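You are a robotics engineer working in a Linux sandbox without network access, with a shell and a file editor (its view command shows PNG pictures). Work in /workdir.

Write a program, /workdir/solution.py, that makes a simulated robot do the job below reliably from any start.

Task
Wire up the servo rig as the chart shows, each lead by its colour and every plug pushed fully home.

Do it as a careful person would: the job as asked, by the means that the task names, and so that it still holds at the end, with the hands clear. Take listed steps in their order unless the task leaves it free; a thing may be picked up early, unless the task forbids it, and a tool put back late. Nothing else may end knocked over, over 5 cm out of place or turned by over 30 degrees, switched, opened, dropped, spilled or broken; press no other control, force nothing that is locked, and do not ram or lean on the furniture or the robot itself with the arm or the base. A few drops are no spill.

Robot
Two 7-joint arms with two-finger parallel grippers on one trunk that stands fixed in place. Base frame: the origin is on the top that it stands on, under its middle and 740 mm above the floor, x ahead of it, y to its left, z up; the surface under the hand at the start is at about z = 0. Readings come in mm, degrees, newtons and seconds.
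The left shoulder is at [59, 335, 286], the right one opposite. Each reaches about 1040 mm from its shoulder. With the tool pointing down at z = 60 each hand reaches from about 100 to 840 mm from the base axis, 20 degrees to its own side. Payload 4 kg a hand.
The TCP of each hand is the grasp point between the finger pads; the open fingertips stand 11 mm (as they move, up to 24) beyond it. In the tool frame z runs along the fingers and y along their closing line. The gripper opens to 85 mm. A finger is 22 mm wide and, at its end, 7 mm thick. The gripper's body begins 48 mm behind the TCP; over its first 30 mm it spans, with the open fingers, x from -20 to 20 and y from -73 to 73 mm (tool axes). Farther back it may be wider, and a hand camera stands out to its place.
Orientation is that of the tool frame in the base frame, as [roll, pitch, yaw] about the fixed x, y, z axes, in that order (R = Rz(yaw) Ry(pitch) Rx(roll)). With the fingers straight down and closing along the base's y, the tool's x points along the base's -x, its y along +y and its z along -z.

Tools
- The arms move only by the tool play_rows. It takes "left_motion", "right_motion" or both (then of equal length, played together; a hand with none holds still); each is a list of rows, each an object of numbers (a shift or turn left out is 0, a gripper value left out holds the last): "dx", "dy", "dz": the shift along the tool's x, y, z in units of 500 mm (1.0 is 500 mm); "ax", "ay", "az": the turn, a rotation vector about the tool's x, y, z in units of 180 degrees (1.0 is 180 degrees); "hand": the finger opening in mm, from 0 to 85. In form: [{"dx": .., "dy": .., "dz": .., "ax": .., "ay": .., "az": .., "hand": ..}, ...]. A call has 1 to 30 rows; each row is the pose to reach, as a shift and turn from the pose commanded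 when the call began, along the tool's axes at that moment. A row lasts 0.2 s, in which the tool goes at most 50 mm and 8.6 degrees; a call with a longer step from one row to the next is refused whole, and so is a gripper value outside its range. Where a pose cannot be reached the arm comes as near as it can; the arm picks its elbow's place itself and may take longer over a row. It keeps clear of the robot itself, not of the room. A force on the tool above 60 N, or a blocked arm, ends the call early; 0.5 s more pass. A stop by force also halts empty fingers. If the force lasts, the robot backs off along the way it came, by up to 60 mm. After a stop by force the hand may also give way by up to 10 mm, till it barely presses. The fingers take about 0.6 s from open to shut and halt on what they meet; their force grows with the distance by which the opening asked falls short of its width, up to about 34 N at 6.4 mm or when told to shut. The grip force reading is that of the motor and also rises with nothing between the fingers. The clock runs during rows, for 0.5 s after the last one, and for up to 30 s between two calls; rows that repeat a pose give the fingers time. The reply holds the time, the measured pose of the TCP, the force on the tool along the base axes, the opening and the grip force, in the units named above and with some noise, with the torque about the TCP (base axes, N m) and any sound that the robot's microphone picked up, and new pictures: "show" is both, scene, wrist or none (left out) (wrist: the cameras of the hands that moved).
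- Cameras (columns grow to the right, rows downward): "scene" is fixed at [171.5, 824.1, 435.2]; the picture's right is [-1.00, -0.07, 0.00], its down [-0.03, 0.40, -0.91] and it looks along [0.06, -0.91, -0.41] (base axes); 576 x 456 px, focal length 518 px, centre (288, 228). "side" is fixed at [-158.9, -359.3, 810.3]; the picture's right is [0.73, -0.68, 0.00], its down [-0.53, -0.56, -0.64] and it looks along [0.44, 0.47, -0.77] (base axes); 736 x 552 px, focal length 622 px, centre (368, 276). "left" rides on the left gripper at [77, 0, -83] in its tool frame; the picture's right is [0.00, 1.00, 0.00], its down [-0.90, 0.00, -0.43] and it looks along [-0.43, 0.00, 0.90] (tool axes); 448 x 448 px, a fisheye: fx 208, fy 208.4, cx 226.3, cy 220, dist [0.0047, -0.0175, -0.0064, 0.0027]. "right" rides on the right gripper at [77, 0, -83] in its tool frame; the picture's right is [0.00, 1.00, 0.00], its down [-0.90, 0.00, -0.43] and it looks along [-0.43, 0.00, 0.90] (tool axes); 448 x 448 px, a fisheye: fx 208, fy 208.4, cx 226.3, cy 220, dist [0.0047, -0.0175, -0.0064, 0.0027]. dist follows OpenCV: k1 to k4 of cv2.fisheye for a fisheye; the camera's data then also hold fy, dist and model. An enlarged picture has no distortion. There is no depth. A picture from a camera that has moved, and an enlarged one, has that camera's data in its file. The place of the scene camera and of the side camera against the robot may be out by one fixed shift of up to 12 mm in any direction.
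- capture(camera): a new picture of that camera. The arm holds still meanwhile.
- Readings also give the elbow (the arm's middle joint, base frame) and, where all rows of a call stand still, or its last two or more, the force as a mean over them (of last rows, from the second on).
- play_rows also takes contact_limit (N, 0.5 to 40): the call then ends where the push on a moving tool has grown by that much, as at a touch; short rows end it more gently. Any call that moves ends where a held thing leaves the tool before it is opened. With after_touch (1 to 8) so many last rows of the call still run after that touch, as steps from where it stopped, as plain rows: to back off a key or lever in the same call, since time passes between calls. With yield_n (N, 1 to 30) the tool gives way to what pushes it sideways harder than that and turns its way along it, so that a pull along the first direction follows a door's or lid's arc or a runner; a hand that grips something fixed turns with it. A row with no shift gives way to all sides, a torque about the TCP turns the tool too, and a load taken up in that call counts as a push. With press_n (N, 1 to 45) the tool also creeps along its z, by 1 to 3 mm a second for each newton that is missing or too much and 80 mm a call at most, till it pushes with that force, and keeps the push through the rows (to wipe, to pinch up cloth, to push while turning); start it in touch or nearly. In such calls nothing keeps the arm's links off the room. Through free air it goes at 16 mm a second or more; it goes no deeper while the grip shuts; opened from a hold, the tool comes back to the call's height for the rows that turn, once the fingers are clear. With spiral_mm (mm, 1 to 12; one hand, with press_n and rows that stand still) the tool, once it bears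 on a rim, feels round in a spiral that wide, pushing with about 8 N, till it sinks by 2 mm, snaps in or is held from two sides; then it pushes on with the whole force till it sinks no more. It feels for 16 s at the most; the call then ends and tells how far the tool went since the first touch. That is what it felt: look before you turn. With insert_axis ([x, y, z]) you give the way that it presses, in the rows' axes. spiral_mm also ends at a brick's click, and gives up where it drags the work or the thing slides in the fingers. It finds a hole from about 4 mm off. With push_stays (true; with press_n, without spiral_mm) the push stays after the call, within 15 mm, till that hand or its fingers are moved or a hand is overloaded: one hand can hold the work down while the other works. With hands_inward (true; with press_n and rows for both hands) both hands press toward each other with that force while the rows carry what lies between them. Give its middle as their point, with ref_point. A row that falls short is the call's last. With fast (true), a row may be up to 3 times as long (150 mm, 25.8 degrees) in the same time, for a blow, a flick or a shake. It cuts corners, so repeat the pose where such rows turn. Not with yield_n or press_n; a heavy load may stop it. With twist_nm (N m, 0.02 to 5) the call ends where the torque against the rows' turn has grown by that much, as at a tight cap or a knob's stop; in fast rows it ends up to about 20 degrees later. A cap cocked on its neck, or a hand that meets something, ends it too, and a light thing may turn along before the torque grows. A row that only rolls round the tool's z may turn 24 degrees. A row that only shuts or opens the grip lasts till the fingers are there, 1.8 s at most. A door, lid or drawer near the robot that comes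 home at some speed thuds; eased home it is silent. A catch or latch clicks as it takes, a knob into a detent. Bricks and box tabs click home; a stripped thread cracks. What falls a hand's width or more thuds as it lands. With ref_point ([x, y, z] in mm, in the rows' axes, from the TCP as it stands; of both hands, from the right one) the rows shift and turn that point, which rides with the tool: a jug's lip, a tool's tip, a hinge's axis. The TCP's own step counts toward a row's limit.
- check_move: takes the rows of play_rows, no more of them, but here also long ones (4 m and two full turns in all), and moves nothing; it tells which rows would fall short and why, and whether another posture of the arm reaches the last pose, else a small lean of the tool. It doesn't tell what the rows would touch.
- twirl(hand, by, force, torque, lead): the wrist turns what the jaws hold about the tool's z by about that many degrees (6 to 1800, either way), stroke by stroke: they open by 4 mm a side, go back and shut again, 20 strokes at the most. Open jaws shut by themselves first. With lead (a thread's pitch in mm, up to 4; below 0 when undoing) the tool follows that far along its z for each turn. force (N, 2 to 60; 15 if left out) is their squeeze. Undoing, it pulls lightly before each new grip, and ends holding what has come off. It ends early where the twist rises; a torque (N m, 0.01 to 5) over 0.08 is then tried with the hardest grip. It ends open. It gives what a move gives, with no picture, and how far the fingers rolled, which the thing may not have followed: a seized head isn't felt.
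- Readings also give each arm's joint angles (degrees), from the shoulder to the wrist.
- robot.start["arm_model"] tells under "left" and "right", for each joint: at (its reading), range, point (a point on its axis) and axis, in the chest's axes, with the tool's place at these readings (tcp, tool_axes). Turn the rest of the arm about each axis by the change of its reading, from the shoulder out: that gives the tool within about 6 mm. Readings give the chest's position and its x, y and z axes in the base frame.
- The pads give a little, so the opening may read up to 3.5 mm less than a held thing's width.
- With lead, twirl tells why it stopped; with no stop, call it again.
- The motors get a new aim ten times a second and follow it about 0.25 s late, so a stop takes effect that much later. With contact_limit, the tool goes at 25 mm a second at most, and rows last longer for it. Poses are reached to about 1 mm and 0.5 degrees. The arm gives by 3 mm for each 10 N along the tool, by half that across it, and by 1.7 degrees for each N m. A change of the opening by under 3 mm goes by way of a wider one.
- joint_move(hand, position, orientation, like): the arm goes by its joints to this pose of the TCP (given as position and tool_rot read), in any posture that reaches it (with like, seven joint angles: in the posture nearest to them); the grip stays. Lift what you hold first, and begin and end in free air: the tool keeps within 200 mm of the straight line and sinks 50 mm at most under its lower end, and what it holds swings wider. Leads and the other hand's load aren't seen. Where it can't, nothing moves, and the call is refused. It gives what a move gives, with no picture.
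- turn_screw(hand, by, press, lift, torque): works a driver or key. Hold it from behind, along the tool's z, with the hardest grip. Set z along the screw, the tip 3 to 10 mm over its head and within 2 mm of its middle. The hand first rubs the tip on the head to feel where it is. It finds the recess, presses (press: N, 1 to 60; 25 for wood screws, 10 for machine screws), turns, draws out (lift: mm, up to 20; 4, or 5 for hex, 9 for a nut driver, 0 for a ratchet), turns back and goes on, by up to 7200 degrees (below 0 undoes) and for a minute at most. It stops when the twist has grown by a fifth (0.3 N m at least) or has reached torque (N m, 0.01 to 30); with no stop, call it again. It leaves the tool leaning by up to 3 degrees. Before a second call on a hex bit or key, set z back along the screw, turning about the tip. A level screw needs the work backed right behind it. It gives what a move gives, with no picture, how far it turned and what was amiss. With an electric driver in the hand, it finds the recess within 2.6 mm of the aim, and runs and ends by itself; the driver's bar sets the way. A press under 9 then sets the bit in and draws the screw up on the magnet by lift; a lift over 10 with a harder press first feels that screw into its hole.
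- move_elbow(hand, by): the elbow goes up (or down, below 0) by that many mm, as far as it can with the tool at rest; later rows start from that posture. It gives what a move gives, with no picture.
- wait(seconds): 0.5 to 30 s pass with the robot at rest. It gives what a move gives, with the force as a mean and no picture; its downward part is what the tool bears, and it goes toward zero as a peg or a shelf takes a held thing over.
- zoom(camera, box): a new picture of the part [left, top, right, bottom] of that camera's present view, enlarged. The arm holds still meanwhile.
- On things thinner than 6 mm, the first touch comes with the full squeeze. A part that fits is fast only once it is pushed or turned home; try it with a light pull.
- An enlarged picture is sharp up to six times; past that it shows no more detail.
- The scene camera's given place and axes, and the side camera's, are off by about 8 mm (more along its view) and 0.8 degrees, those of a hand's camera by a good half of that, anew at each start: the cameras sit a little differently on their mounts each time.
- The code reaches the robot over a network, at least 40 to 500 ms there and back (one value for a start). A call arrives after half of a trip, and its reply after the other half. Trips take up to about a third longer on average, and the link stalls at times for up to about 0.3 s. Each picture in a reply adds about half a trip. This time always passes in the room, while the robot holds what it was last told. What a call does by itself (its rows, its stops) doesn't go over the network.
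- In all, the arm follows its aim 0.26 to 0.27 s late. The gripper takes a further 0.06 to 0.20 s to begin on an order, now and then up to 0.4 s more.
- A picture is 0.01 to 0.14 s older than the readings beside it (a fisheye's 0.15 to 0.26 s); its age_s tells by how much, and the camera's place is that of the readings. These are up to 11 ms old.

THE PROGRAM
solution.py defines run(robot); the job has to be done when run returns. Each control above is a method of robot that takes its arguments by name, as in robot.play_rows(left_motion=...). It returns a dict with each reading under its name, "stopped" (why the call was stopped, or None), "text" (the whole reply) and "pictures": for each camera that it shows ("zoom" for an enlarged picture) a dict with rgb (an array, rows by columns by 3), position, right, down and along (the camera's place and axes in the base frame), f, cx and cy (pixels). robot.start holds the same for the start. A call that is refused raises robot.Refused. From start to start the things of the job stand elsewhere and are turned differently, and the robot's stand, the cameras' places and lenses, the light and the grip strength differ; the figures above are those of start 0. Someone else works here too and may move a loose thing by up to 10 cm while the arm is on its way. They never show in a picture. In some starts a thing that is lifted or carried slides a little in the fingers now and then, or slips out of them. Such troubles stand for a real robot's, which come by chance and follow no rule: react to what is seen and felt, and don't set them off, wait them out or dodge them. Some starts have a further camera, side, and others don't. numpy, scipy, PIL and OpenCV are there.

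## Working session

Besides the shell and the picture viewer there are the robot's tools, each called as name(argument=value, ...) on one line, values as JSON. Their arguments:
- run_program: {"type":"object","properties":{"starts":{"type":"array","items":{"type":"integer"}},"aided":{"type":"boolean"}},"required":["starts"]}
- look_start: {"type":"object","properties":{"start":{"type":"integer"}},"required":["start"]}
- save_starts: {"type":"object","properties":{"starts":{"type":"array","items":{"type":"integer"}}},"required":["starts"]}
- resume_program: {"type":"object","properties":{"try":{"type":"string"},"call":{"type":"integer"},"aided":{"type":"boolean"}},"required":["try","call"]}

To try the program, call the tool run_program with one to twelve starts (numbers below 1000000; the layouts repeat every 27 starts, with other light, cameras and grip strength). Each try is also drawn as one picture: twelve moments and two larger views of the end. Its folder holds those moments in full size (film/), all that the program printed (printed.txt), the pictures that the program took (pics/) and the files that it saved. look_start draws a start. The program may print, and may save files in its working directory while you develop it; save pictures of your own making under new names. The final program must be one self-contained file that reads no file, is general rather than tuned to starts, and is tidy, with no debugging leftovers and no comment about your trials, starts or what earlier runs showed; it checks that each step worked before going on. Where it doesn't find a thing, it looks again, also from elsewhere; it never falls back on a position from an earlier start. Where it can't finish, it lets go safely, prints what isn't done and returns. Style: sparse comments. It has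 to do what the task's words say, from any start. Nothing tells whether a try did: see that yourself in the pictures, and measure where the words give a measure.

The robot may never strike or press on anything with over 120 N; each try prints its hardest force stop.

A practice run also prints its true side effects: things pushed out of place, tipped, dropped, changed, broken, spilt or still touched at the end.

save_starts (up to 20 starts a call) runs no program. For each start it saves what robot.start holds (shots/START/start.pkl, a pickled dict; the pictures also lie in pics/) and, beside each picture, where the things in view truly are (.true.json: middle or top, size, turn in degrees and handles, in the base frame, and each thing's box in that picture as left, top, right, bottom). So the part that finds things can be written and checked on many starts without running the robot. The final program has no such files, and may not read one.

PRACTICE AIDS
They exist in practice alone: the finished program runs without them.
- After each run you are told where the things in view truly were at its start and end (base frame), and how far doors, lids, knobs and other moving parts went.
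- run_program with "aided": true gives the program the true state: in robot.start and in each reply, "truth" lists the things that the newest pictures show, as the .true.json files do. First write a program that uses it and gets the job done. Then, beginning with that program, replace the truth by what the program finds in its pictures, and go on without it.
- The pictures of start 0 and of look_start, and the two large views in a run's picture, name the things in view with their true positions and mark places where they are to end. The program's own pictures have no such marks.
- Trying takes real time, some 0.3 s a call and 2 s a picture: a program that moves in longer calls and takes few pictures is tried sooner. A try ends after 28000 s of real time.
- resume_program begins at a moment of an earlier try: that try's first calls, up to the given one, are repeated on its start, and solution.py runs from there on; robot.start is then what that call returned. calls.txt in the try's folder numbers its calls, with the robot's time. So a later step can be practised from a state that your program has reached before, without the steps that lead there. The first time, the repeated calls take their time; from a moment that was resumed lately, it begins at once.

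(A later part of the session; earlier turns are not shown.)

```bash
cd /workdir && ls && ls src && cat src/a_head.py && cat src/b_vis.py
```

```text
aided.py
ba.py
ba2.py
base.py
col.py
core.py
core_old.py
dbg.py
exp.py
exp2.py
exp3.py
exp4.py
exp5.py
fk.py
geo.py
kv.py
lay.py
lg.py
lg2.sh
mont.py
mot.py
ov.py
pics
runs
shots
solution.py
src
start0
t.py
tv.py
v
a_head.py
b_vis.py
"""Wires up the servo rig with the two hands and their cameras.

The leads start on the wrong halves of the table. The two that belong on the left are lifted
clear and laid aside, the other two are wired up, and then the first two are fetched back.
"""
from collections import namedtuple

import cv2
import numpy as np
from scipy import ndimage
from scipy.optimize import least_squares, minimize
from scipy.spatial.transform import Rotation as Rot

# The rig: sockets by their offset along the row from the controller's middle.
SOCKETS = {'SERVO': 310, 'POWER': 200, 'DC': 90, 'AUX': 45, 'STICK': 0, 'MOTOR': -45, 'DATA': -90,
           'JOYSTICK': -200, 'COMPUTER': -315}
SOCKET_Z, RING_RADIUS = 30.0, 10.0

# The chart, with each lead's plug width, pin length, hanging length and range of hue.
Lead = namedtuple('Lead', 'device port width pin hang hue')
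LEADS = {'red': Lead('POWER', 'DC', 14, 10, 520, (-40, 45)),
         'yellow': Lead('JOYSTICK', 'STICK', 14, 15, 520, (214, 300)),
         'green': Lead('SERVO', 'MOTOR', 14, 15, 640, (165, 214)),
         'blue': Lead('COMPUTER', 'DATA', 18, 10, 520, (105, 150))}
BODY, THICK = 26.0, 14.0

# The robot.
SIDE = {'left': 1, 'right': -1}
SHOULDER = np.array([60.0, 330.0, 286.0])
UPPER_ARM, FOREARM, HAND = 421.0, 314.0, 309.5
FINGERTIP = 24.4
DOWN = np.diag([-1.0, 1.0, -1.0])
UP = np.array([0.0, 0.0, 1.0])


class Trouble(Exception):
    """A step did not go as intended."""


def wrap(angle):
    return (angle + 180) % 360 - 180


def heading(yaw):
    return np.array([np.cos(np.radians(yaw)), np.sin(np.radians(yaw))])


def direction(vector):
    return np.degrees(np.arctan2(vector[1], vector[0]))


def tool(yaw=0.0, pitch=0.0, roll=0.0):
    """Tool axes for holding a plug that points along yaw, nose up by pitch."""
    return Rot.from_euler('xyz', [roll, -pitch, yaw], degrees=True).as_matrix() @ DOWN


class View:
    """A hand camera's picture, with the camera's place corrected by the measured mount error."""

    def __init__(self, pic, mount=(0.0,) * 6):
        self.pic, self.rgb = pic, pic['rgb']
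        u, _, vt = np.linalg.svd(np.stack([pic['right'], pic['down'], pic['along']], 1))
        self.eye = np.asarray(pic['position'], float) + u @ vt @ mount[:3]
        self.axes = u @ vt @ Rot.from_rotvec(mount[3:], degrees=True).as_matrix()

    def project(self, points):
        pic = self.pic
        x, y, z = np.moveaxis((np.asarray(points, float) - self.eye) @ self.axes, -1, 0)
        if pic.get('model') == 'fisheye':
            r = np.hypot(x, y) + 1e-9
            t = np.arctan2(r, z)
            s = t * np.polyval([*pic['dist'][::-1], 1.0], t * t) / r
        else:
            s = 1 / np.maximum(z, 1e-3)
        return np.stack([pic['cx'] - 0.5 + pic['f'] * x * s, pic['cy'] - 0.5 + pic.get('fy', pic['f']) * y * s], -1)

    def sample(self, grid):
        uv = np.clip(self.project(grid), -9, 9999).astype(np.float32)
        return cv2.remap(self.rgb, uv[..., 0], uv[..., 1], cv2.INTER_LINEAR)


def lattice(origin, down, across, rows, columns):
    i, j = np.mgrid[:rows, :columns][..., None]
    return np.asarray(origin, float) + i * np.asarray(down, float) + j * np.asarray(across, float)


def chroma(rgb):
    level = np.log(rgb.astype(np.float32) + 6)
    return level[..., ::2] - level[..., 1:2]


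def tints(rgb, wood):
    """For each lead, how far each pixel departs from the table's colour toward the lead's."""
    u, v = np.moveaxis(chroma(rgb) - wood, -1, 0)
    hue = (np.degrees(np.arctan2(v, u)) + 50) % 360 - 50
    strength = {'red': (u + 0.5 * v) / 0.2, 'yellow': -(u + 0.5 * v) / 0.17,
                'green': -(u + 0.5 * v) / 0.28, 'blue': (v - u) / 1.5 / (wood[0] - wood[1])}
    return {colour: np.where((hue > lead.hue[0]) & (hue <= lead.hue[1]) & (rgb.max(-1) > 20), strength[colour], 0)
            for colour, lead in LEADS.items()}


def block(along, across, step=1.5):
    a, b = (np.linspace(lo, hi, max(2, int((hi - lo) / step) + 1)) for lo, hi in (along, across))
    return np.stack(np.meshgrid(a, b), -1).reshape(-1, 2)


def mirrored(along, across, step=1.5):
    points = block(along, across, step)
    return np.concatenate([points, points * [1, -1]])


def placed(points, at, yaw):
    """Points given along and across a plug, on the table. Takes arrays of poses too."""
    a, b = np.moveaxis(points, -1, 0)
    c, s = (f(np.radians(yaw))[..., None] for f in (np.cos, np.sin))
    return np.asarray(at, float)[..., None, :] + np.stack([a * c - b * s, a * s + b * c], -1)


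Plug = namedtuple('Plug', 'at yaw score')


class Plan:
    """A picture redrawn as a map of the table, with one layer for each lead."""

    def __init__(self, view, rig, centre, reach, scale):
        self.view, self.scale, self.origin = view, scale, np.asarray(centre[:2], float) - reach
        n = int(2 * reach / scale)
        self.grid = lattice([*self.origin, THICK / 2], [scale, 0, 0], [0, scale, 0], n, n)
        self.rgb = cv2.GaussianBlur(view.sample(self.grid), (0, 0), 0.7)
        self.seen = (rig.on_table(self.grid) & (self.rgb.max(-1) > 12)
                     & (np.linalg.norm(self.grid[..., :2] - centre[:2], axis=-1) < 1.25 * reach))
        warm = self.seen & (self.rgb[..., 0] > 1.15 * self.rgb[..., 2])
        if warm.mean() < 0.05:
            raise Trouble('the table is not in view')
        self.wood = np.median(chroma(self.rgb[warm]), 0)
        self.layers = {}
        for colour, tint in tints(self.rgb, self.wood).items():
            tint = (tint * self.seen).astype(np.float32)
            k = int(9 / scale) | 1
            full = np.maximum(cv2.dilate(tint, np.ones((k, k), np.uint8)), 1.6)
            self.layers[colour] = np.clip(tint / full * 2.5 - 0.75, 0, 1)

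    def read(self, layer, points):
        index = (np.moveaxis(points, -1, 0).T - self.origin).T / self.scale
        return ndimage.map_coordinates(layer, index, order=1)

    def points(self, colour):
        return self.grid[self.layers[colour] > 0.5][:, :2]

    def likeness(self, colour, at, yaw):
        layer, half = self.layers[colour], LEADS[colour].width / 2

        def mean(points):
            return self.read(layer, placed(points, at, yaw)).mean(-1)
        body = mean(block((-12, 12), (1.5 - half, half - 1.5), 2))
        tail = mean(block((-30, -16), (-1, 1), 2))
        around = mean(np.concatenate([mirrored((-13, 13), (half + 2, half + 4), 2), mirrored((-23, -17), (5, half), 2)]))
        ahead = mean(block((16, 24), (1 - half, half - 1), 2))
        return body + 0.3 * tail - 0.5 * around - 0.5 * ahead - 0.3

    def plugs(self, colour):
        depth = cv2.distanceTransform((self.layers[colour] > 0.5).astype(np.uint8), cv2.DIST_L2, 5) * self.scale
        skip = max(1, round(1.4 / self.scale))
        seeds = self.grid[::skip, ::skip][depth[::skip, ::skip] > 4.5][:1500, :2]
        if not len(seeds):
            return []
        yaws = np.arange(-180, 180, 12.0)
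        scores = np.stack([self.likeness(colour, seeds, yaw) for yaw in yaws], 1)
        found = []
        while scores.max() > 0.35:
            i, k = np.unravel_index(scores.argmax(), scores.shape)
            start = np.r_[seeds[i], yaws[k]]
            fit = minimize(lambda p: -self.likeness(colour, p[:2], p[2]), start, method='Nelder-Mead',
                           options={'initial_simplex': start + np.diag([2, 2, 8, 0])[:, :3], 'xatol': 0.1})
            if -fit.fun > 0.5 and all(np.linalg.norm(plug.at - fit.x[:2]) > 11 for plug in found):
                found.append(Plug(fit.x[:2], wrap(fit.x[2]), -fit.fun))
            scores[np.linalg.norm(seeds - seeds[i], axis=1) < 11] = 0
        return found
```

```bash
cd /workdir && cat core.py && cat dbg.py && cat mot.py
```

```text
import cv2
import numpy as np
from scipy import ndimage
from scipy.optimize import least_squares
from scipy.spatial.transform import Rotation as Rot

DOWN = np.diag([-1.0, 1.0, -1.0])
UP = np.array([0.0, 0.0, 1.0])
SIDE = {'left': 1, 'right': -1}
SOCKETS = {'SERVO': 310, 'POWER': 200, 'DC': 90, 'AUX': 45, 'STICK': 0, 'MOTOR': -45, 'DATA': -90, 'JOYSTICK': -200, 'COMPUTER': -315}
SOCKET_Z = 30.0
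RING = 10.0

def tool(yaw=0.0, lean=0.0):
    return Rot.from_euler('yz', [-lean, yaw], degrees=True).as_matrix() @ DOWN

def heading(yaw):
    return np.array([np.cos(np.radians(yaw)), np.sin(np.radians(yaw)), 0.0])

class View:
    def __init__(self, pic, mount=np.zeros(6)):
        self.pic, self.rgb = pic, pic['rgb']
        u, _, vt = np.linalg.svd(np.stack([pic['right'], pic['down'], pic['along']], 1))
        axes = u @ vt
        self.eye = np.asarray(pic['position'], float) + axes @ mount[:3]
        self.axes = axes @ Rot.from_rotvec(mount[3:6], degrees=True).as_matrix()
        self.fisheye = pic.get('model') == 'fisheye'

    def project(self, points):
        pic = self.pic
        x, y, z = np.moveaxis((np.asarray(points, float) - self.eye) @ self.axes, -1, 0)
        if self.fisheye:
            r = np.hypot(x, y) + 1e-9
            t = np.arctan2(r, z)
            s = t * np.polyval([*pic['dist'][::-1], 1.0], t * t) / r
        else:
            s = 1 / np.maximum(z, 1e-3)
        return np.stack([pic['cx'] - 0.5 + pic['f'] * x * s, pic['cy'] - 0.5 + pic.get('fy', pic['f']) * y * s], -1)

    def patch(self, origin, across, along, width, height):
        grid = (np.asarray(origin, float) + np.arange(width)[None, :, None] * np.asarray(across, float)
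                + np.arange(height)[:, None, None] * np.asarray(along, float))
        uv = self.project(grid).astype(np.float32)
        return cv2.remap(self.rgb, uv[..., 0], uv[..., 1], cv2.INTER_CUBIC)

class Arm:
    def __init__(self, cell, name):
        self.cell, self.robot, self.name, self.side = cell, cell.robot, name, SIDE[name]
        self.mount = np.zeros(6)

    def read(self, what):
        return np.array(self.cell.state[f'{self.name}_{what}'], float)

    @property
    def position(self):
        return self.read('position')

    @property
    def axes(self):
        return Rot.from_euler('xyz', self.read('tool_rot'), degrees=True).as_matrix()

    def play(self, rows, **options):
        self.cell.state = self.robot.play_rows(**{f'{self.name}_motion': rows}, **options)
        if self.cell.state['stopped']: log('   STOP', self.cell.state['stopped'][:90])
        return self.cell.state

    def rows(self, position, axes, hand, step, turn):
        shift = self.axes.T @ (np.asarray(position, float) - self.position)
        spin = Rot.from_matrix(self.axes.T @ axes).as_rotvec(degrees=True)
        n = int(min(28, max(1, np.ceil(np.linalg.norm(shift) / step), np.ceil(np.linalg.norm(spin) / turn))))
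        rows = [dict(zip(('dx', 'dy', 'dz', 'ax', 'ay', 'az'), (np.r_[shift / 500, spin / 180] * i / n).tolist()))
                for i in range(1, n + 1)]
        if hand is not None:
            for row in rows:
                row['hand'] = float(hand)
        return rows

    def move(self, position, axes=None, hand=None, step=40.0, turn=8.0, rest=0, **options):
        rows = self.rows(position, self.axes if axes is None else axes, hand, step, turn)
        return self.play(rows + rows[-1:] * rest, **options)

    def grip(self, opening, rest=2):
        return self.play([{'hand': float(opening)}] * rest)

    def wait(self, seconds=0.5):
        self.cell.state = self.robot.wait(seconds=seconds)
        return self.read('ft_force')

    def look(self):
        pic = self.robot.capture(camera=self.name)['pictures'][self.name]
        self.last = pic
        keep(self, pic)
        return View(pic, self.mount)

    def zoom(self, point, half):
        pic = dict(self.last)
        R = self.axes
        pic.update(position=self.position + R @ CAMERA, right=R[:, 1], down=R @ [-0.903, 0, -0.43], along=R @ [-0.43, 0, 0.903])
        u, v = np.clip(View(pic, self.mount).project(point), half, 448 - half)
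        pic = self.robot.zoom(camera=self.name, box=[int(u - half), int(v - half), int(u + half), int(v + half)])['pictures']['zoom']
        keep(self, pic)
        return View(pic, self.mount)
CAMERA = np.array([77.0, 0, -83])

class Cell:
    def __init__(self, robot):
        self.robot, self.state = robot, robot.start
        self.arms = {name: Arm(self, name) for name in SIDE}

def refine_ring(view, centre):
    grey = view.rgb.min(2).astype(np.float32)
    angle = np.linspace(0, 2 * np.pi, 48, endpoint=False)
    radii = np.arange(7, 14.01, 0.1)
    spokes = np.stack([0 * angle, np.cos(angle), np.sin(angle)], 1)
    basis = np.stack([1 + 0 * angle, np.cos(angle), np.sin(angle), np.cos(2 * angle), np.sin(2 * angle)], 1)
    for _ in range(3):
        uv = view.project(centre + spokes[:, None] * radii[None, :, None])
        if uv.min() < 1 or uv.max() > 446:
            return None
        profile = ndimage.map_coordinates(grey, [uv[..., 1], uv[..., 0]], order=1)
        edge = radii[ndimage.gaussian_filter1d(profile, 5, axis=1, order=1).argmin(1)]
        weight = np.ones(len(angle))
        for _ in range(4):
            fit = np.linalg.lstsq(basis * weight[:, None], edge * weight, rcond=None)[0]
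            miss = edge - basis @ fit
            weight = 1 / np.sqrt(1 + (miss / 0.3) ** 2)
        centre = centre + [0, fit[1], fit[2]]
    return centre if np.sqrt(np.mean(miss ** 2)) < 0.45 and abs(fit[0] - RING) < 1.5 else None

def find_rings(view, front, middle):
    span, rise = 420, 30
    grey = view.patch([front, middle + span, SOCKET_Z + rise], [0, -1, 0], [0, 0, -1], 2 * span, 2 * rise).min(2)
    r = np.hypot(*np.mgrid[-13:14, -13:14])
    ring = cv2.GaussianBlur(((r < RING) & (r > 2.5)).astype(np.float32), (0, 0), 1.0)
    score = cv2.matchTemplate(grey.astype(np.float32), ring, cv2.TM_CCOEFF_NORMED)
    peaks = np.argwhere((score == ndimage.maximum_filter(score, 15)) & (score > 0.55))
    found = [refine_ring(view, np.array([front, middle + span - j - 13, SOCKET_Z + rise - i - 13], float)) for i, j in peaks]
    return np.array([c for c in found if c is not None]).reshape(-1, 3)

def find_controller(views):
    best = None
    for view in views:
        r, g, b = np.moveaxis(view.patch([700, 450, 58], [0, -2, 0], [-2, 0, 0], 450, 200).astype(np.float32), -1, 0)
        mask = ((r > 1.9 * g) & (r > 1.9 * b) & (g < 1.35 * b + 8) & (r > 40)).astype(np.uint8)
        n, _, stats, centres = cv2.connectedComponentsWithStats(cv2.morphologyEx(mask, cv2.MORPH_OPEN, np.ones((7, 7), np.uint8)))
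        if n > 1:
            k = 1 + np.argmax(stats[1:, 4])
            if best is None or stats[k, 4] > best[0]:
                best = stats[k, 4], 700 - 2 * centres[k, 1] - 35, 450 - 2 * centres[k, 0]
    return best[1:]

def calibrate(arm, front, middle):
    nominal = np.array(list(SOCKETS.values()), float)
    seen = []
    for back, across, z, yaw, lean in [(90, 0, 160, 0, 25), (90, -40, 110, -35, 15), (100, 60, 110, 90, 0), (60, 200, 150, 0, 20)]:
        arm.move([front - back, middle + arm.side * across, z], tool(arm.side * yaw, lean), hand=85, rest=2)
        view = arm.look()
        rings = find_rings(view, front, middle)
        if len(rings):
            seen.append((view.pic, view.project(rings), np.abs(nominal + middle - rings[:, 1:2]).argmin(1)))
    def places(x):
        return np.stack([front + x[6] + 0 * nominal, middle + x[7] + nominal, SOCKET_Z + 0 * nominal], 1)
    def misfit(x):
        return np.concatenate([(View(pic, x[:6]).project(places(x)[ids]) - uv).ravel() for pic, uv, ids in seen] + [x[:3] / 50, x[3:6] / 5])
    fit = least_squares(misfit, np.zeros(8), loss='soft_l1', f_scale=0.2)
    arm.mount = fit.x[:6]
    arm.sockets = dict(zip(SOCKETS, places(fit.x)))
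    log(arm.name, 'mount', fit.x.round(2), 'rms', np.sqrt(np.mean(fit.fun ** 2)).round(3), [len(s[2]) for s in seen], arm.sockets['STICK'])
import pickle
np.set_printoptions(precision=2, suppress=True, linewidth=200)
_n = [0]
def log(*a):
    with open('log.txt', 'a') as f: print(*a, file=f)
def keep(arm, pic):
    _n[0] += 1
    st = {k: v for k, v in arm.cell.state.items() if k != 'pictures'}
    pickle.dump(dict(pic=pic, mount=arm.mount, arm=arm.name, state=st), open(f'k{_n[0]:03d}.pkl', 'wb'))
    log(f'[k{_n[0]:03d}]', arm.name, 'fisheye' if 'model' in pic else 'zoom')
def truth(robot):
    r = robot.capture(camera='scene')
    return [t for t in r['truth'] if 'plug' in t['name']]
def st(a, tag):
    s = a.cell.state
    log(tag, a.position, a.read('tool_rot'), 'F', a.read('ft_force'), 'T', a.read('ft_torque'), a.read('opening'), a.read('grip_force'), {k: v for k, v in s.items() if not k.startswith(('left', 'right', 'chest')) and k not in ('text', 'pictures', 'truth', 'stopped', 'clock') and not k.startswith('stopped')} or '')
SHOULDER = np.array([60.0, 330.0, 286.0])
HAND = 309.5
def wrap(a): return (a + 180) % 360 - 180
def bearing(a, p):
    return np.degrees(np.arctan2(p[1] - a.side * SHOULDER[1], p[0] - SHOULDER[0]))
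def lean_for(r, z):
    lean = np.radians(np.arange(0, 100, 0.25))
    out, up = r - HAND * np.sin(lean), z + HAND * np.cos(lean) - SHOULDER[2]
    d = np.hypot(out, up)
    forearm = np.arctan2(out, up) + np.arccos(np.clip((314 ** 2 + d ** 2 - 421 ** 2) / (2 * 314 * d), -1, 1))
    wrist = np.degrees(np.pi - lean - forearm)
    excess = np.maximum(d - 700, 0) + 5 * np.maximum(wrist - 105, 0)
    k = excess.argmin()
    return lean[k], excess[k], out[k], d[k], wrist[k], np.degrees(np.arctan2(out, up) - np.arccos(np.clip((421 ** 2 + d ** 2 - 314 ** 2) / (2 * 421 * d), -1, 1)))[k]
def posture(a, p, yaw):
    l = lean_for(np.hypot(p[0] - SHOULDER[0], p[1] - a.side * SHOULDER[1]), p[2])[0]
    return Rot.from_rotvec(np.cross(heading(bearing(a, p)), UP) * l).as_matrix() @ tool(yaw)
def unwound(a, p, yaw):
    b = bearing(a, p)
    return b + a.side * ((a.side * (yaw - b) + 30) % 360 - 30)
def travel(a, *points, step=40, hand=None, rest=0, gentle=False, **options):
    marks = [np.r_[a.position, a.yaw]] + [np.r_[p[:3], unwound(a, p, p[3])] for p in points]
    fine = np.concatenate([np.linspace(p, q, 40, endpoint=False) for p, q in zip(marks, marks[1:])] + [marks[-1:]])
    R = Rot.from_matrix([posture(a, f[:3], f[3]) for f in fine])
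    cost = np.r_[0, np.cumsum(1e-9 + np.maximum(np.linalg.norm(np.diff(fine[:, :3], axis=0), axis=1) / step, np.degrees((R[:-1].inv() * R[1:]).magnitude()) / 7))]
    total = cost[-1] * (np.pi / 2 if gentle else 1)
    calls = int(np.ceil(total / (30 - rest))); n = int(np.ceil(total / calls))
    if gentle: n = max(n, 14)
    for k in range(calls):
        t = np.arange(1, n + 1) / n
        t = (k + ((1 - np.cos(np.pi * t)) / 2 if gentle else t)) / calls * cost[-1]
        way = np.stack([np.interp(t, cost, c) for c in fine.T], 1)
        R0 = Rot.from_matrix(a.axes); p0 = a.position
        rows = []; prev = np.zeros(3)
        for f in way:
            Rf = Rot.from_matrix(posture(a, f[:3], f[3]))
            spin = (R0.inv() * Rf).as_rotvec(degrees=True)
            if np.linalg.norm(spin - prev) > 90: spin = spin * (1 - 360 / np.linalg.norm(spin))
            prev = spin
            row = dict(zip(('dx', 'dy', 'dz', 'ax', 'ay', 'az'), np.r_[R0.inv().apply(f[:3] - p0) / 500, spin / 180].tolist()))
            if hand is not None: row['hand'] = float(hand)
            rows.append(row)
        a.play(rows + rows[-1:] * (rest if k == calls - 1 else 0), **options); a.yaw = f[3]
        log('   at', a.position.round(), 'err', (a.position - f[:3]).round(), round(np.degrees((Rot.from_matrix(a.axes).inv() * Rf).magnitude())), 'J', a.read('joint angles').round(), a.read('opening'), a.cell.state['clock'])
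```

```bash
cd /workdir && cat exp.py && cat exp2.py && cat exp5.py && cat tv.py && cat geo.py && cat kv.py
```

```text
PIN = {'blue': 10, 'green': 15, 'red': 10, 'yellow': 15}
def stow(a):
    a.move([330, a.side*330, 260], tool(a.side*20))
    a.cell.state = a.robot.joint_move(hand=a.name, position=[230, a.side*600, 140], orientation=[180, 0, 180+a.side*75], like=[-58, 18, 0, 127, 0, 35, 163])
    a.yaw = a.side*75
def plugs(robot, a, colour=None):
    r = robot.capture(camera=a.name); a.last = r['pictures'][a.name]
    a.cell.state = dict(a.cell.state, truth=r['truth'])
    keep(a, a.last)
    P = [t for t in r['truth'] if 'plug' in t['name']]
    log(' '.join(f"{t['name'][0]}{[int(x) for x in t['centre']]}/{wrap(t['yaw']+90):.0f},{t['tilt']}" for t in P))
    return [t for t in P if colour is None or colour in t['name']]
def shot(robot, tag):
    for c in ('scene', 'side'):
        try:
            r = robot.capture(camera=c); cv2.imwrite(f'{tag}_{c}.png', r['pictures'][c]['rgb'][..., ::-1])
            log(tag, c, ' '.join(f"{t['name'][0]}{[int(x) for x in t['centre']]}/{wrap(t['yaw']+90):.0f},{t['tilt']}" for t in r['truth'] if 'plug' in t['name']))
        except robot.Refused: pass
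def pick(robot, a, T, colour):
    yaw = wrap(T['yaw'] + 90); d = heading(yaw); pin = PIN[colour]
    c = np.array(T['centre']) + d * (T['size'][2] / 2 - pin - 16)
    travel(a, [c[0], c[1], 100, yaw], hand=28 + 4 * (colour == 'blue'), step=40)
    travel(a, [c[0], c[1], 42, yaw], rest=1)
    a.move([c[0], c[1], 24.8], tool(yaw), step=5, contact_limit=6)
    a.grip(0); st(a, ' grip')
    return c, yaw
def lift(a, c, yaw, H):
    d = heading(yaw)
    travel(a, [*c[:2], 50, yaw], [*(c - 130 * d)[:2], 280, yaw], [*(c - 30 * d)[:2], H - 170, yaw], gentle=True)
    travel(a, [*(c - 30 * d)[:2], H, yaw], gentle=True, step=15)
def put(a, p):
    a.move([p[0], p[1], 25.5], step=5, contact_limit=6); a.grip(28); st(a, ' put')
    travel(a, [p[0], p[1], 120, a.yaw])
def lay(a, path, H, L):
    path = np.array(path, float)
    travel(a, [*path[0, :2], H, path[0, 2]], gentle=True); shot(a.robot, 'over')
    travel(a, [*path[0, :2], L - 10, path[0, 2]], gentle=True)
    s = np.r_[0, np.cumsum(np.linalg.norm(np.diff(path[:, :2], axis=0), axis=1))]
    travel(a, *[[x, y, np.interp(t, [0, s[-1]], [L - 10, 45]), w] for (x, y, w), t in zip(path[1:], s[1:])], step=25)
def lane(b, L):
    leg = (L - 130) / 2
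    end = np.array([60, 330, 0]) + heading(b) * 570; w = b + 25
    h, r = heading(w), heading(w - 90)
    pts = [(end + 90 * r, 180), (end + 90 * r - leg * h, 180), (end + 77 * r - (leg + 32) * h, 135), (end + 45 * r - (leg + 45) * h, 90), (end + 13 * r - (leg + 32) * h, 45), (end - leg * h, 0), (end, 0)]
    return [[p[0], p[1], w + t] for p, t in pts]
def home(a):
    a.cell.state = a.robot.joint_move(hand=a.name, position=[230, a.side*600, 140], orientation=[180, 0, 180+a.side*75], like=[-58, 18, 0, 127, 0, 35, 163])
    a.yaw = a.side*75; log('home', a.read('joint angles'), a.cell.state['clock'])
def run(robot):
    cell = Cell(robot); L, R = cell.arms['left'], cell.arms['right']
    front, middle = find_controller([View(robot.start['pictures'][h]) for h in SIDE])
    stow(R); stow(L)
    for colour, n, b in [('red', 520, 95), ('green', 640, 72)]:
        travel(L, [340, 330, 160, 45], [front - 110, middle, 190, 0], hand=85, rest=1)
        T = min(plugs(robot, L, colour), key=lambda t: t['centre'][0])
        c, yaw = pick(robot, L, T, colour); H = n + 100
        lift(L, c, yaw, H)
        travel(L, [front - 110, 150, H, 110], [front - 110, 550, H, 180], gentle=True)
        path = lane(b, n)
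        lay(L, path, H, n); put(L, path[-1])
        home(L)
        travel(L, [200, 650, 230, 90], hand=85, rest=1); plugs(robot, L)
    travel(L, [230, 600, 140, 75])
    for colour, n, far, near in [('yellow', 520, -200, 0), ('blue', 520, -315, -90)]:
        travel(R, [340, -330, 160, -45], [front - 110, middle, 190, 0], hand=85, rest=1)
        T = min(plugs(robot, R, colour), key=lambda t: t['centre'][0])
        c, yaw = pick(robot, R, T, colour); H = n + 100
        lift(R, c, yaw, H)
        path = [[front - 90, middle + near, -180], [220, middle + near - 10, -160], [200, middle + near - 70, -90], [250, middle + far + 30, -45], [front - 70, middle + far, 0]]
        lay(R, path, H, n); put(R, path[-1])
        travel(R, [front - 110, middle, 190, 0], hand=85, rest=1); plugs(robot, R)
        home(R)
PIN = {'blue': 10, 'green': 15, 'red': 10, 'yellow': 15}
def stow(a):
    a.move([330, a.side*330, 260], tool(a.side*20))
    a.cell.state = a.robot.joint_move(hand=a.name, position=[230, a.side*600, 140], orientation=[180, 0, 180+a.side*75], like=[-58, 18, 0, 127, 0, 35, 163])
    a.yaw = a.side*75
def plugs(robot, a, colour=None):
    r = robot.capture(camera=a.name); a.last = r['pictures'][a.name]
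    a.cell.state = dict(a.cell.state, truth=r['truth'])
    keep(a, a.last)
    P = [t for t in r['truth'] if 'plug' in t['name']]
    log(' '.join(f"{t['name'][0]}{[int(x) for x in t['centre']]}/{wrap(t['yaw']+90):.0f},{t['tilt']}" for t in P))
    return [t for t in P if colour is None or colour in t['name']]
def shot(robot, tag):
    for c in ('scene', 'side'):
        try:
            r = robot.capture(camera=c); cv2.imwrite(f'{tag}_{c}.png', r['pictures'][c]['rgb'][..., ::-1])
            log(tag, c, ' '.join(f"{t['name'][0]}{[int(x) for x in t['centre']]}/{wrap(t['yaw']+90):.0f},{t['tilt']}" for t in r['truth'] if 'plug' in t['name']))
        except robot.Refused: pass
def pick(robot, a, T, colour):
    yaw = wrap(T['yaw'] + 90); d = heading(yaw); pin = PIN[colour]
    c = np.array(T['centre']) + d * (T['size'][2] / 2 - pin - 16)
    travel(a, [c[0], c[1], 100, yaw], hand=28 + 4 * (colour == 'blue'), step=40)
    travel(a, [c[0], c[1], 42, yaw], rest=1)
    a.move([c[0], c[1], 24.8], tool(yaw), step=5, contact_limit=6)
    a.grip(0); st(a, ' grip')
    return c, yaw
def lift(a, c, yaw, H):
    d = heading(yaw)
    travel(a, [*c[:2], 50, yaw], [*(c - 130 * d)[:2], 280, yaw], [*(c - 30 * d)[:2], H - 170, yaw], gentle=True)
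    travel(a, [*(c - 30 * d)[:2], H, yaw], gentle=True, step=15)
def put(a, p):
    a.move([p[0], p[1], 25.5], step=5, contact_limit=6); a.grip(28); st(a, ' put')
    travel(a, [p[0], p[1], 120, a.yaw])
def lay(a, path, H, L):
    path = np.array(path, float)
    travel(a, [*path[0, :2], H, path[0, 2]], gentle=True); shot(a.robot, 'over')
    travel(a, [*path[0, :2], L - 10, path[0, 2]], gentle=True)
    s = np.r_[0, np.cumsum(np.linalg.norm(np.diff(path[:, :2], axis=0), axis=1))]
    travel(a, *[[x, y, np.interp(t, [0, s[-1]], [L - 10, 45]), w] for (x, y, w), t in zip(path[1:], s[1:])], step=25)
def lane(b, L):
    leg = (L - 130) / 2
    end = np.array([60, 330, 0]) + heading(b) * 570; w = b + 25
    h, r = heading(w), heading(w - 90)
    pts = [(end + 90 * r, 180), (end + 90 * r - leg * h, 180), (end + 77 * r - (leg + 32) * h, 135), (end + 45 * r - (leg + 45) * h, 90), (end + 13 * r - (leg + 32) * h, 45), (end - leg * h, 0), (end, 0)]
    return [[p[0], p[1], w + t] for p, t in pts]
def home(a):
    a.cell.state = a.robot.joint_move(hand=a.name, position=[230, a.side*600, 140], orientation=[180, 0, 180+a.side*75], like=[-58, 18, 0, 127, 0, 35, 163])
    a.yaw = a.side*75; log('home', a.read('joint angles'), a.cell.state['clock'])
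W = {'blue': 18, 'red': 14, 'green': 14, 'yellow': 14}
def pick2(robot, a, T, colour, light=1.0):
    yaw = wrap(T['yaw'] + 90); d = heading(yaw); pin = PIN[colour]
    c = np.array(T['centre']) + d * (T['size'][2] / 2 - pin - 16)
    travel(a, [*(c + 60 * d)[:2], 130, yaw], hand=85, rest=1); plugs(robot, a); a.zoom(c, 45)
    travel(a, [c[0], c[1], 100, yaw], [c[0], c[1], 45, yaw], hand=W[colour] + 14, rest=1)
    a.move([c[0], c[1], 32], tool(yaw), step=5)
    a.grip(W[colour] - light, rest=1); st(a, ' light')
    a.move([c[0], c[1], 21], tool(yaw), step=3, contact_limit=15, rest=1); st(a, ' pressed')
    a.grip(0, rest=1); st(a, ' grip')
    travel(a, [c[0], c[1], 60, yaw], rest=1)
    P = plugs(robot, a, colour); t = min(P, key=lambda t: np.linalg.norm(t['centre'] - a.position))
    log(' HELD', colour, T['tilt'], '->', t['tilt'], a.axes.T @ (t['centre'] - a.position))
    return c, yaw
def insert(robot, a, s, colour):
    pin = PIN[colour]
    tgt = np.array([s[0] - 16 - pin - 5, s[1], s[2] + 17.4])
    travel(a, [*(tgt - [30, 0, 0]), 0], [*tgt, 0], rest=1)
    a.move(tgt, tool(0), rest=1); st(a, ' pre')
    a.move(a.position + [pin + 5 + 14, 0, 0], step=2, contact_limit=20); st(a, ' push')
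    if a.position[0] < s[0] - 19:
        a.play([{}] * 5, press_n=20, spiral_mm=4, insert_axis=[-1, 0, 0]); st(a, ' spiral')
    a.grip(28); st(a, ' open')
    travel(a, [*(a.position + [-3, 0, 40]), 0], [s[0] - 60, s[1], 140, 0])
def run(robot):
    cell = Cell(robot); L, R = cell.arms['left'], cell.arms['right']
    front, middle = 395, 40
    L.yaw, R.yaw = 75, -75
    S = {k: np.array([front, middle + v, 30.0]) for k, v in SOCKETS.items()}
    for colour, sock in [('blue', 'COMPUTER'), ('blue', 'DATA'), ('yellow', 'JOYSTICK'), ('yellow', 'STICK')]:
        travel(R, [front - 110, middle - 150, 190, 0], hand=85, rest=1)
        T = min([t for t in plugs(robot, R, colour) if t['centre'][2] < 25], key=lambda t: np.linalg.norm(t['centre'] - S[sock]))
        pick2(robot, R, T, colour, 1.0 if colour == 'blue' else 0.6)
        insert(robot, R, S[sock], colour)
    travel(R, [340, -330, 160, -45], [230, -600, 140, -75])
    for colour, socks in [('green', ('MOTOR', 'SERVO')), ('red', ('DC', 'POWER'))]:
        for k, sock in enumerate(socks):
            travel(L, [220, 620, 230, 90], hand=85, rest=1)
            T = max([t for t in plugs(robot, L, colour) if t['centre'][2] < 25], key=lambda t: t['centre'][0])
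            c, yaw = pick2(robot, L, T, colour)
            s = S[sock]
            travel(L, [*c[:2], 150, yaw], [front - 70, min(c[1], 520), 150, 60], [front - 70, s[1], 110, 0], step=25)
            insert(robot, L, s, colour)
            travel(L, [front - 100, 300, 200, 20], hand=85, rest=1); plugs(robot, L)
    travel(L, [front - 110, middle, 190, 0], hand=85, rest=1); plugs(robot, L)
PIN = {'blue': 10, 'green': 15, 'red': 10, 'yellow': 15}
def stow(a):
    a.move([330, a.side*330, 260], tool(a.side*20))
    a.cell.state = a.robot.joint_move(hand=a.name, position=[230, a.side*600, 140], orientation=[180, 0, 180+a.side*75], like=[-58, 18, 0, 127, 0, 35, 163])
    a.yaw = a.side*75
def plugs(robot, a, colour=None):
    r = robot.capture(camera=a.name); a.last = r['pictures'][a.name]
    a.cell.state = dict(a.cell.state, truth=r['truth'])
    keep(a, a.last)
    P = [t for t in r['truth'] if 'plug' in t['name']]
    log(' '.join(f"{t['name'][0]}{[int(x) for x in t['centre']]}/{wrap(t['yaw']+90):.0f},{t['tilt']}" for t in P))
    return [t for t in P if colour is None or colour in t['name']]
def shot(robot, tag):
    for c in ('scene', 'side'):
        try:
            r = robot.capture(camera=c); cv2.imwrite(f'{tag}_{c}.png', r['pictures'][c]['rgb'][..., ::-1])
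            log(tag, c, ' '.join(f"{t['name'][0]}{[int(x) for x in t['centre']]}/{wrap(t['yaw']+90):.0f},{t['tilt']}" for t in r['truth'] if 'plug' in t['name']))
        except robot.Refused: pass
def pick(robot, a, T, colour):
    yaw = wrap(T['yaw'] + 90); d = heading(yaw); pin = PIN[colour]
    c = np.array(T['centre']) + d * (T['size'][2] / 2 - pin - 16)
    travel(a, [c[0], c[1], 100, yaw], hand=28 + 4 * (colour == 'blue'), step=40)
    travel(a, [c[0], c[1], 42, yaw], rest=1)
    a.move([c[0], c[1], 24.8], tool(yaw), step=5, contact_limit=6)
    a.grip(0); st(a, ' grip')
    return c, yaw
def lift(a, c, yaw, H):
    d = heading(yaw)
    travel(a, [*c[:2], 50, yaw], [*(c - 130 * d)[:2], 280, yaw], [*(c - 30 * d)[:2], H - 170, yaw], gentle=True)
    travel(a, [*(c - 30 * d)[:2], H, yaw], gentle=True, step=15)
def put(a, p):
    a.move([p[0], p[1], 25.5], step=5, contact_limit=6); a.grip(28); st(a, ' put')
    travel(a, [p[0], p[1], 120, a.yaw])
def lay(a, path, H, L):
    path = np.array(path, float)
    travel(a, [*path[0, :2], H, path[0, 2]], gentle=True); shot(a.robot, 'over')
    travel(a, [*path[0, :2], L - 10, path[0, 2]], gentle=True)
    s = np.r_[0, np.cumsum(np.linalg.norm(np.diff(path[:, :2], axis=0), axis=1))]
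    travel(a, *[[x, y, np.interp(t, [0, s[-1]], [L - 10, 45]), w] for (x, y, w), t in zip(path[1:], s[1:])], step=25)
def lane(b, L):
    leg = (L - 130) / 2
    end = np.array([60, 330, 0]) + heading(b) * 570; w = b + 25
    h, r = heading(w), heading(w - 90)
    pts = [(end + 90 * r, 180), (end + 90 * r - leg * h, 180), (end + 77 * r - (leg + 32) * h, 135), (end + 45 * r - (leg + 45) * h, 90), (end + 13 * r - (leg + 32) * h, 45), (end - leg * h, 0), (end, 0)]
    return [[p[0], p[1], w + t] for p, t in pts]
def home(a):
    a.cell.state = a.robot.joint_move(hand=a.name, position=[230, a.side*600, 140], orientation=[180, 0, 180+a.side*75], like=[-58, 18, 0, 127, 0, 35, 163])
    a.yaw = a.side*75; log('home', a.read('joint angles'), a.cell.state['clock'])
W = {'blue': 18, 'red': 14, 'green': 14, 'yellow': 14}
def pick2(robot, a, T, colour, light=1.0):
    yaw = wrap(T['yaw'] + 90); d = heading(yaw); pin = PIN[colour]
    c = np.array(T['centre']) + d * (T['size'][2] / 2 - pin - 16)
    
    travel(a, [c[0], c[1], 100, yaw], [c[0], c[1], 45, yaw], hand=W[colour] + 14, rest=1)
    a.move([c[0], c[1], 32], tool(yaw), step=5)
    a.grip(W[colour] - light, rest=1); st(a, ' light')
    a.move([c[0], c[1], 19], tool(yaw), step=3, contact_limit=25, rest=1); st(a, ' pressed')
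    a.grip(0, rest=1); st(a, ' grip')
    travel(a, [c[0], c[1], 60, yaw], rest=1)
    P = plugs(robot, a, colour); t = min(P, key=lambda t: np.linalg.norm(t['centre'] - a.position))
    log(' HELD', colour, T['tilt'], '->', t['tilt'], a.axes.T @ (t['centre'] - a.position))
    return c, yaw
def insert(robot, a, s, colour):
    pin = PIN[colour]
    tgt = np.array([s[0] - 16 - pin - 5, s[1], s[2] + 17.4])
    travel(a, [*(tgt - [30, 0, 0]), 0], [*tgt, 0], rest=1)
    a.move(tgt, tool(0), rest=1); st(a, ' pre')
    a.move(a.position + [pin + 5 + 14, 0, 0], step=2, contact_limit=20); st(a, ' push')
    if a.position[0] < s[0] - 19:
        a.play([{}] * 5, press_n=20, spiral_mm=4, insert_axis=[-1, 0, 0]); st(a, ' spiral')
    a.grip(28); st(a, ' open')
    travel(a, [*(a.position + [-3, 0, 40]), 0], [s[0] - 60, s[1], 140, 0])


def run(robot):
    cell = Cell(robot); L, R = cell.arms['left'], cell.arms['right']
    front, middle = 395, 40
    L.yaw, R.yaw = 75, -75
    S = {k: np.array([front, middle + v, 30.0]) for k, v in SOCKETS.items()}
    for colour, socks in [('green', ('SERVO', 'MOTOR')), ('red', ('POWER', 'DC'))]:
        for k, sock in enumerate(socks):
            travel(L, [220, 620, 230, 90], hand=85, rest=1)
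            T = min([t for t in plugs(robot, L, colour) if t['centre'][2] < 25], key=lambda t: t['centre'][0]); log(T)
            if abs(wrap(T['yaw'])) > 110: T['yaw'] += 180
            c, yaw = pick2(robot, L, T, colour, 1.7)
            s = S[sock]
            travel(L, [*c[:2], 170, yaw], [front - 70, min(c[1], 520), 170, 60], [front - 70, s[1], 110, 0], step=25)
            insert(robot, L, s, colour)
            travel(L, [front - 100, 300, 200, 20], hand=85, rest=1); plugs(robot, L)
import sys,pickle,time
exec(open('src/a_head.py').read()+open('src/b_vis.py').read())
from geo import truth
from mont import mont
class Rig:
    def __init__(s,f,m): s.front,s.middle=f,m
    def on_table(s,g): return (g[...,0]>-100)&(g[...,1]>s.middle-450)&((g[...,0]<s.front-9)|(g[...,1]>s.middle+420))&(g[...,0]<600)
COL={'red':(0,0,255),'green':(0,255,0),'blue':(255,0,0),'yellow':(0,255,255)}
def draw(P,found=None):
    im=P.rgb[...,::-1].copy(); m=np.zeros_like(im,np.float32)+40*P.seen[...,None]
    for c,l in P.layers.items(): m+=l[...,None]*COL[c]
    m=m.clip(0,255).astype(np.uint8)
    for c,F in (found or {}).items():
        for p in F:
            a=((p.at-P.origin)/P.scale)[::-1]; b=((p.at+25*heading(p.yaw)-P.origin)/P.scale)[::-1]
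            cv2.line(m,tuple(a.round().astype(int)),tuple(b.round().astype(int)),(255,255,255),1)
    return im[::-1,::-1].copy(),m[::-1,::-1].copy()
if __name__=='__main__':
  import core_old as C
  ims=[];lab=[];errs=[];sc=[]
  for i in range(40):
    S=pickle.load(open(f'shots/{i}/start.pkl','rb'))
    f,m=C.find_controller([C.View(S['pictures'][h]) for h in SIDE]); f=min((395,445),key=lambda v:abs(v-f)); rig=Rig(f,m)
    T=[t for t in truth(i) if 'plug' in t['name']]
    for h in SIDE:
        v=View(S['pictures'][h]); t0=time.time(); P=Plan(v,rig,v.eye,330,1.4); F={c:P.plugs(c) for c in LEADS}
        bad=''
        for c in LEADS:
            for p in F[c]:
                t=min([t for t in T if c in t['name']],key=lambda t:np.linalg.norm(t['centre'][:2]-p.at))
                e=np.linalg.norm(t['centre'][:2]-p.at); ey=wrap(p.yaw-t['yaw']-90); sc.append(p.score)
                if e>20 or abs(ey)>15: bad+=f' F{c[0]}{e:.0f}/{ey:.0f}/{p.score:.2f}'
            for t in T:
                if c in t['name'] and np.linalg.norm(t['centre'][:2]-v.eye[:2])<300 and not any(np.linalg.norm(t['centre'][:2]-p.at)<20 for p in F[c]): bad+=f' M{c[0]}'
        if bad: print(i,h,bad,round(time.time()-t0,1)); ims+=draw(P,F); lab+=[f'{i}{h}{bad}','']
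  print(np.percentile(sc,[0,1,5,50,100]))
  if ims: mont(ims[:16],4,'v/a.png',1,lab)
import numpy as np, cv2, pickle, json, glob
def project(pic, P):
    P=np.asarray(P,float); d=P-pic['position']
    x,y,z=d@pic['right'],d@pic['down'],d@pic['along']
    if pic.get('model')=='fisheye':
        r=np.hypot(x,y)+1e-9; t=np.arctan2(r,z); k=pic['dist']; t2=t*t
        s=t*(1+t2*(k[0]+t2*(k[1]+t2*(k[2]+t2*k[3]))))/r
        return np.stack([pic['cx']+pic['f']*x*s,pic['cy']+pic['fy']*y*s],-1)
    return np.stack([pic['cx']+pic['f']*x/z,pic['cy']+pic['f']*y/z],-1)
def rectify(pic,o,u,v,w,h):
    g=np.asarray(o,float)+np.arange(w)[None,:,None]*np.asarray(u,float)+np.arange(h)[:,None,None]*np.asarray(v,float)
    m=project(pic,g).astype(np.float32)
    return cv2.remap(pic['rgb'],m[...,0],m[...,1],cv2.INTER_CUBIC)
def truth(i):
    T={}
    for f in glob.glob(f'/workdir/shots/{i}/pics/*.true.json'):
        for t in json.load(open(f))['things']: T[(t['name'],tuple(t['centre']))]=t
    return list(T.values())
import sys,pickle,glob,cv2
from mont import mont
d=sys.argv[1]; d=d if '/' in d else sorted(glob.glob(f'runs/*{d}*'))[-1]
ims=[];lab=[]
for k in sys.argv[4:]:
    if k.endswith('png'): ims.append(cv2.imread(d+'/'+k))
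    else: ims.append(pickle.load(open(f'{d}/k{int(k):03d}.pkl','rb'))['pic']['rgb'][::-1,::-1,::-1].copy())
    lab.append(k)
mont(ims,int(sys.argv[2]),'v/a.png',float(sys.argv[3]),lab)
```

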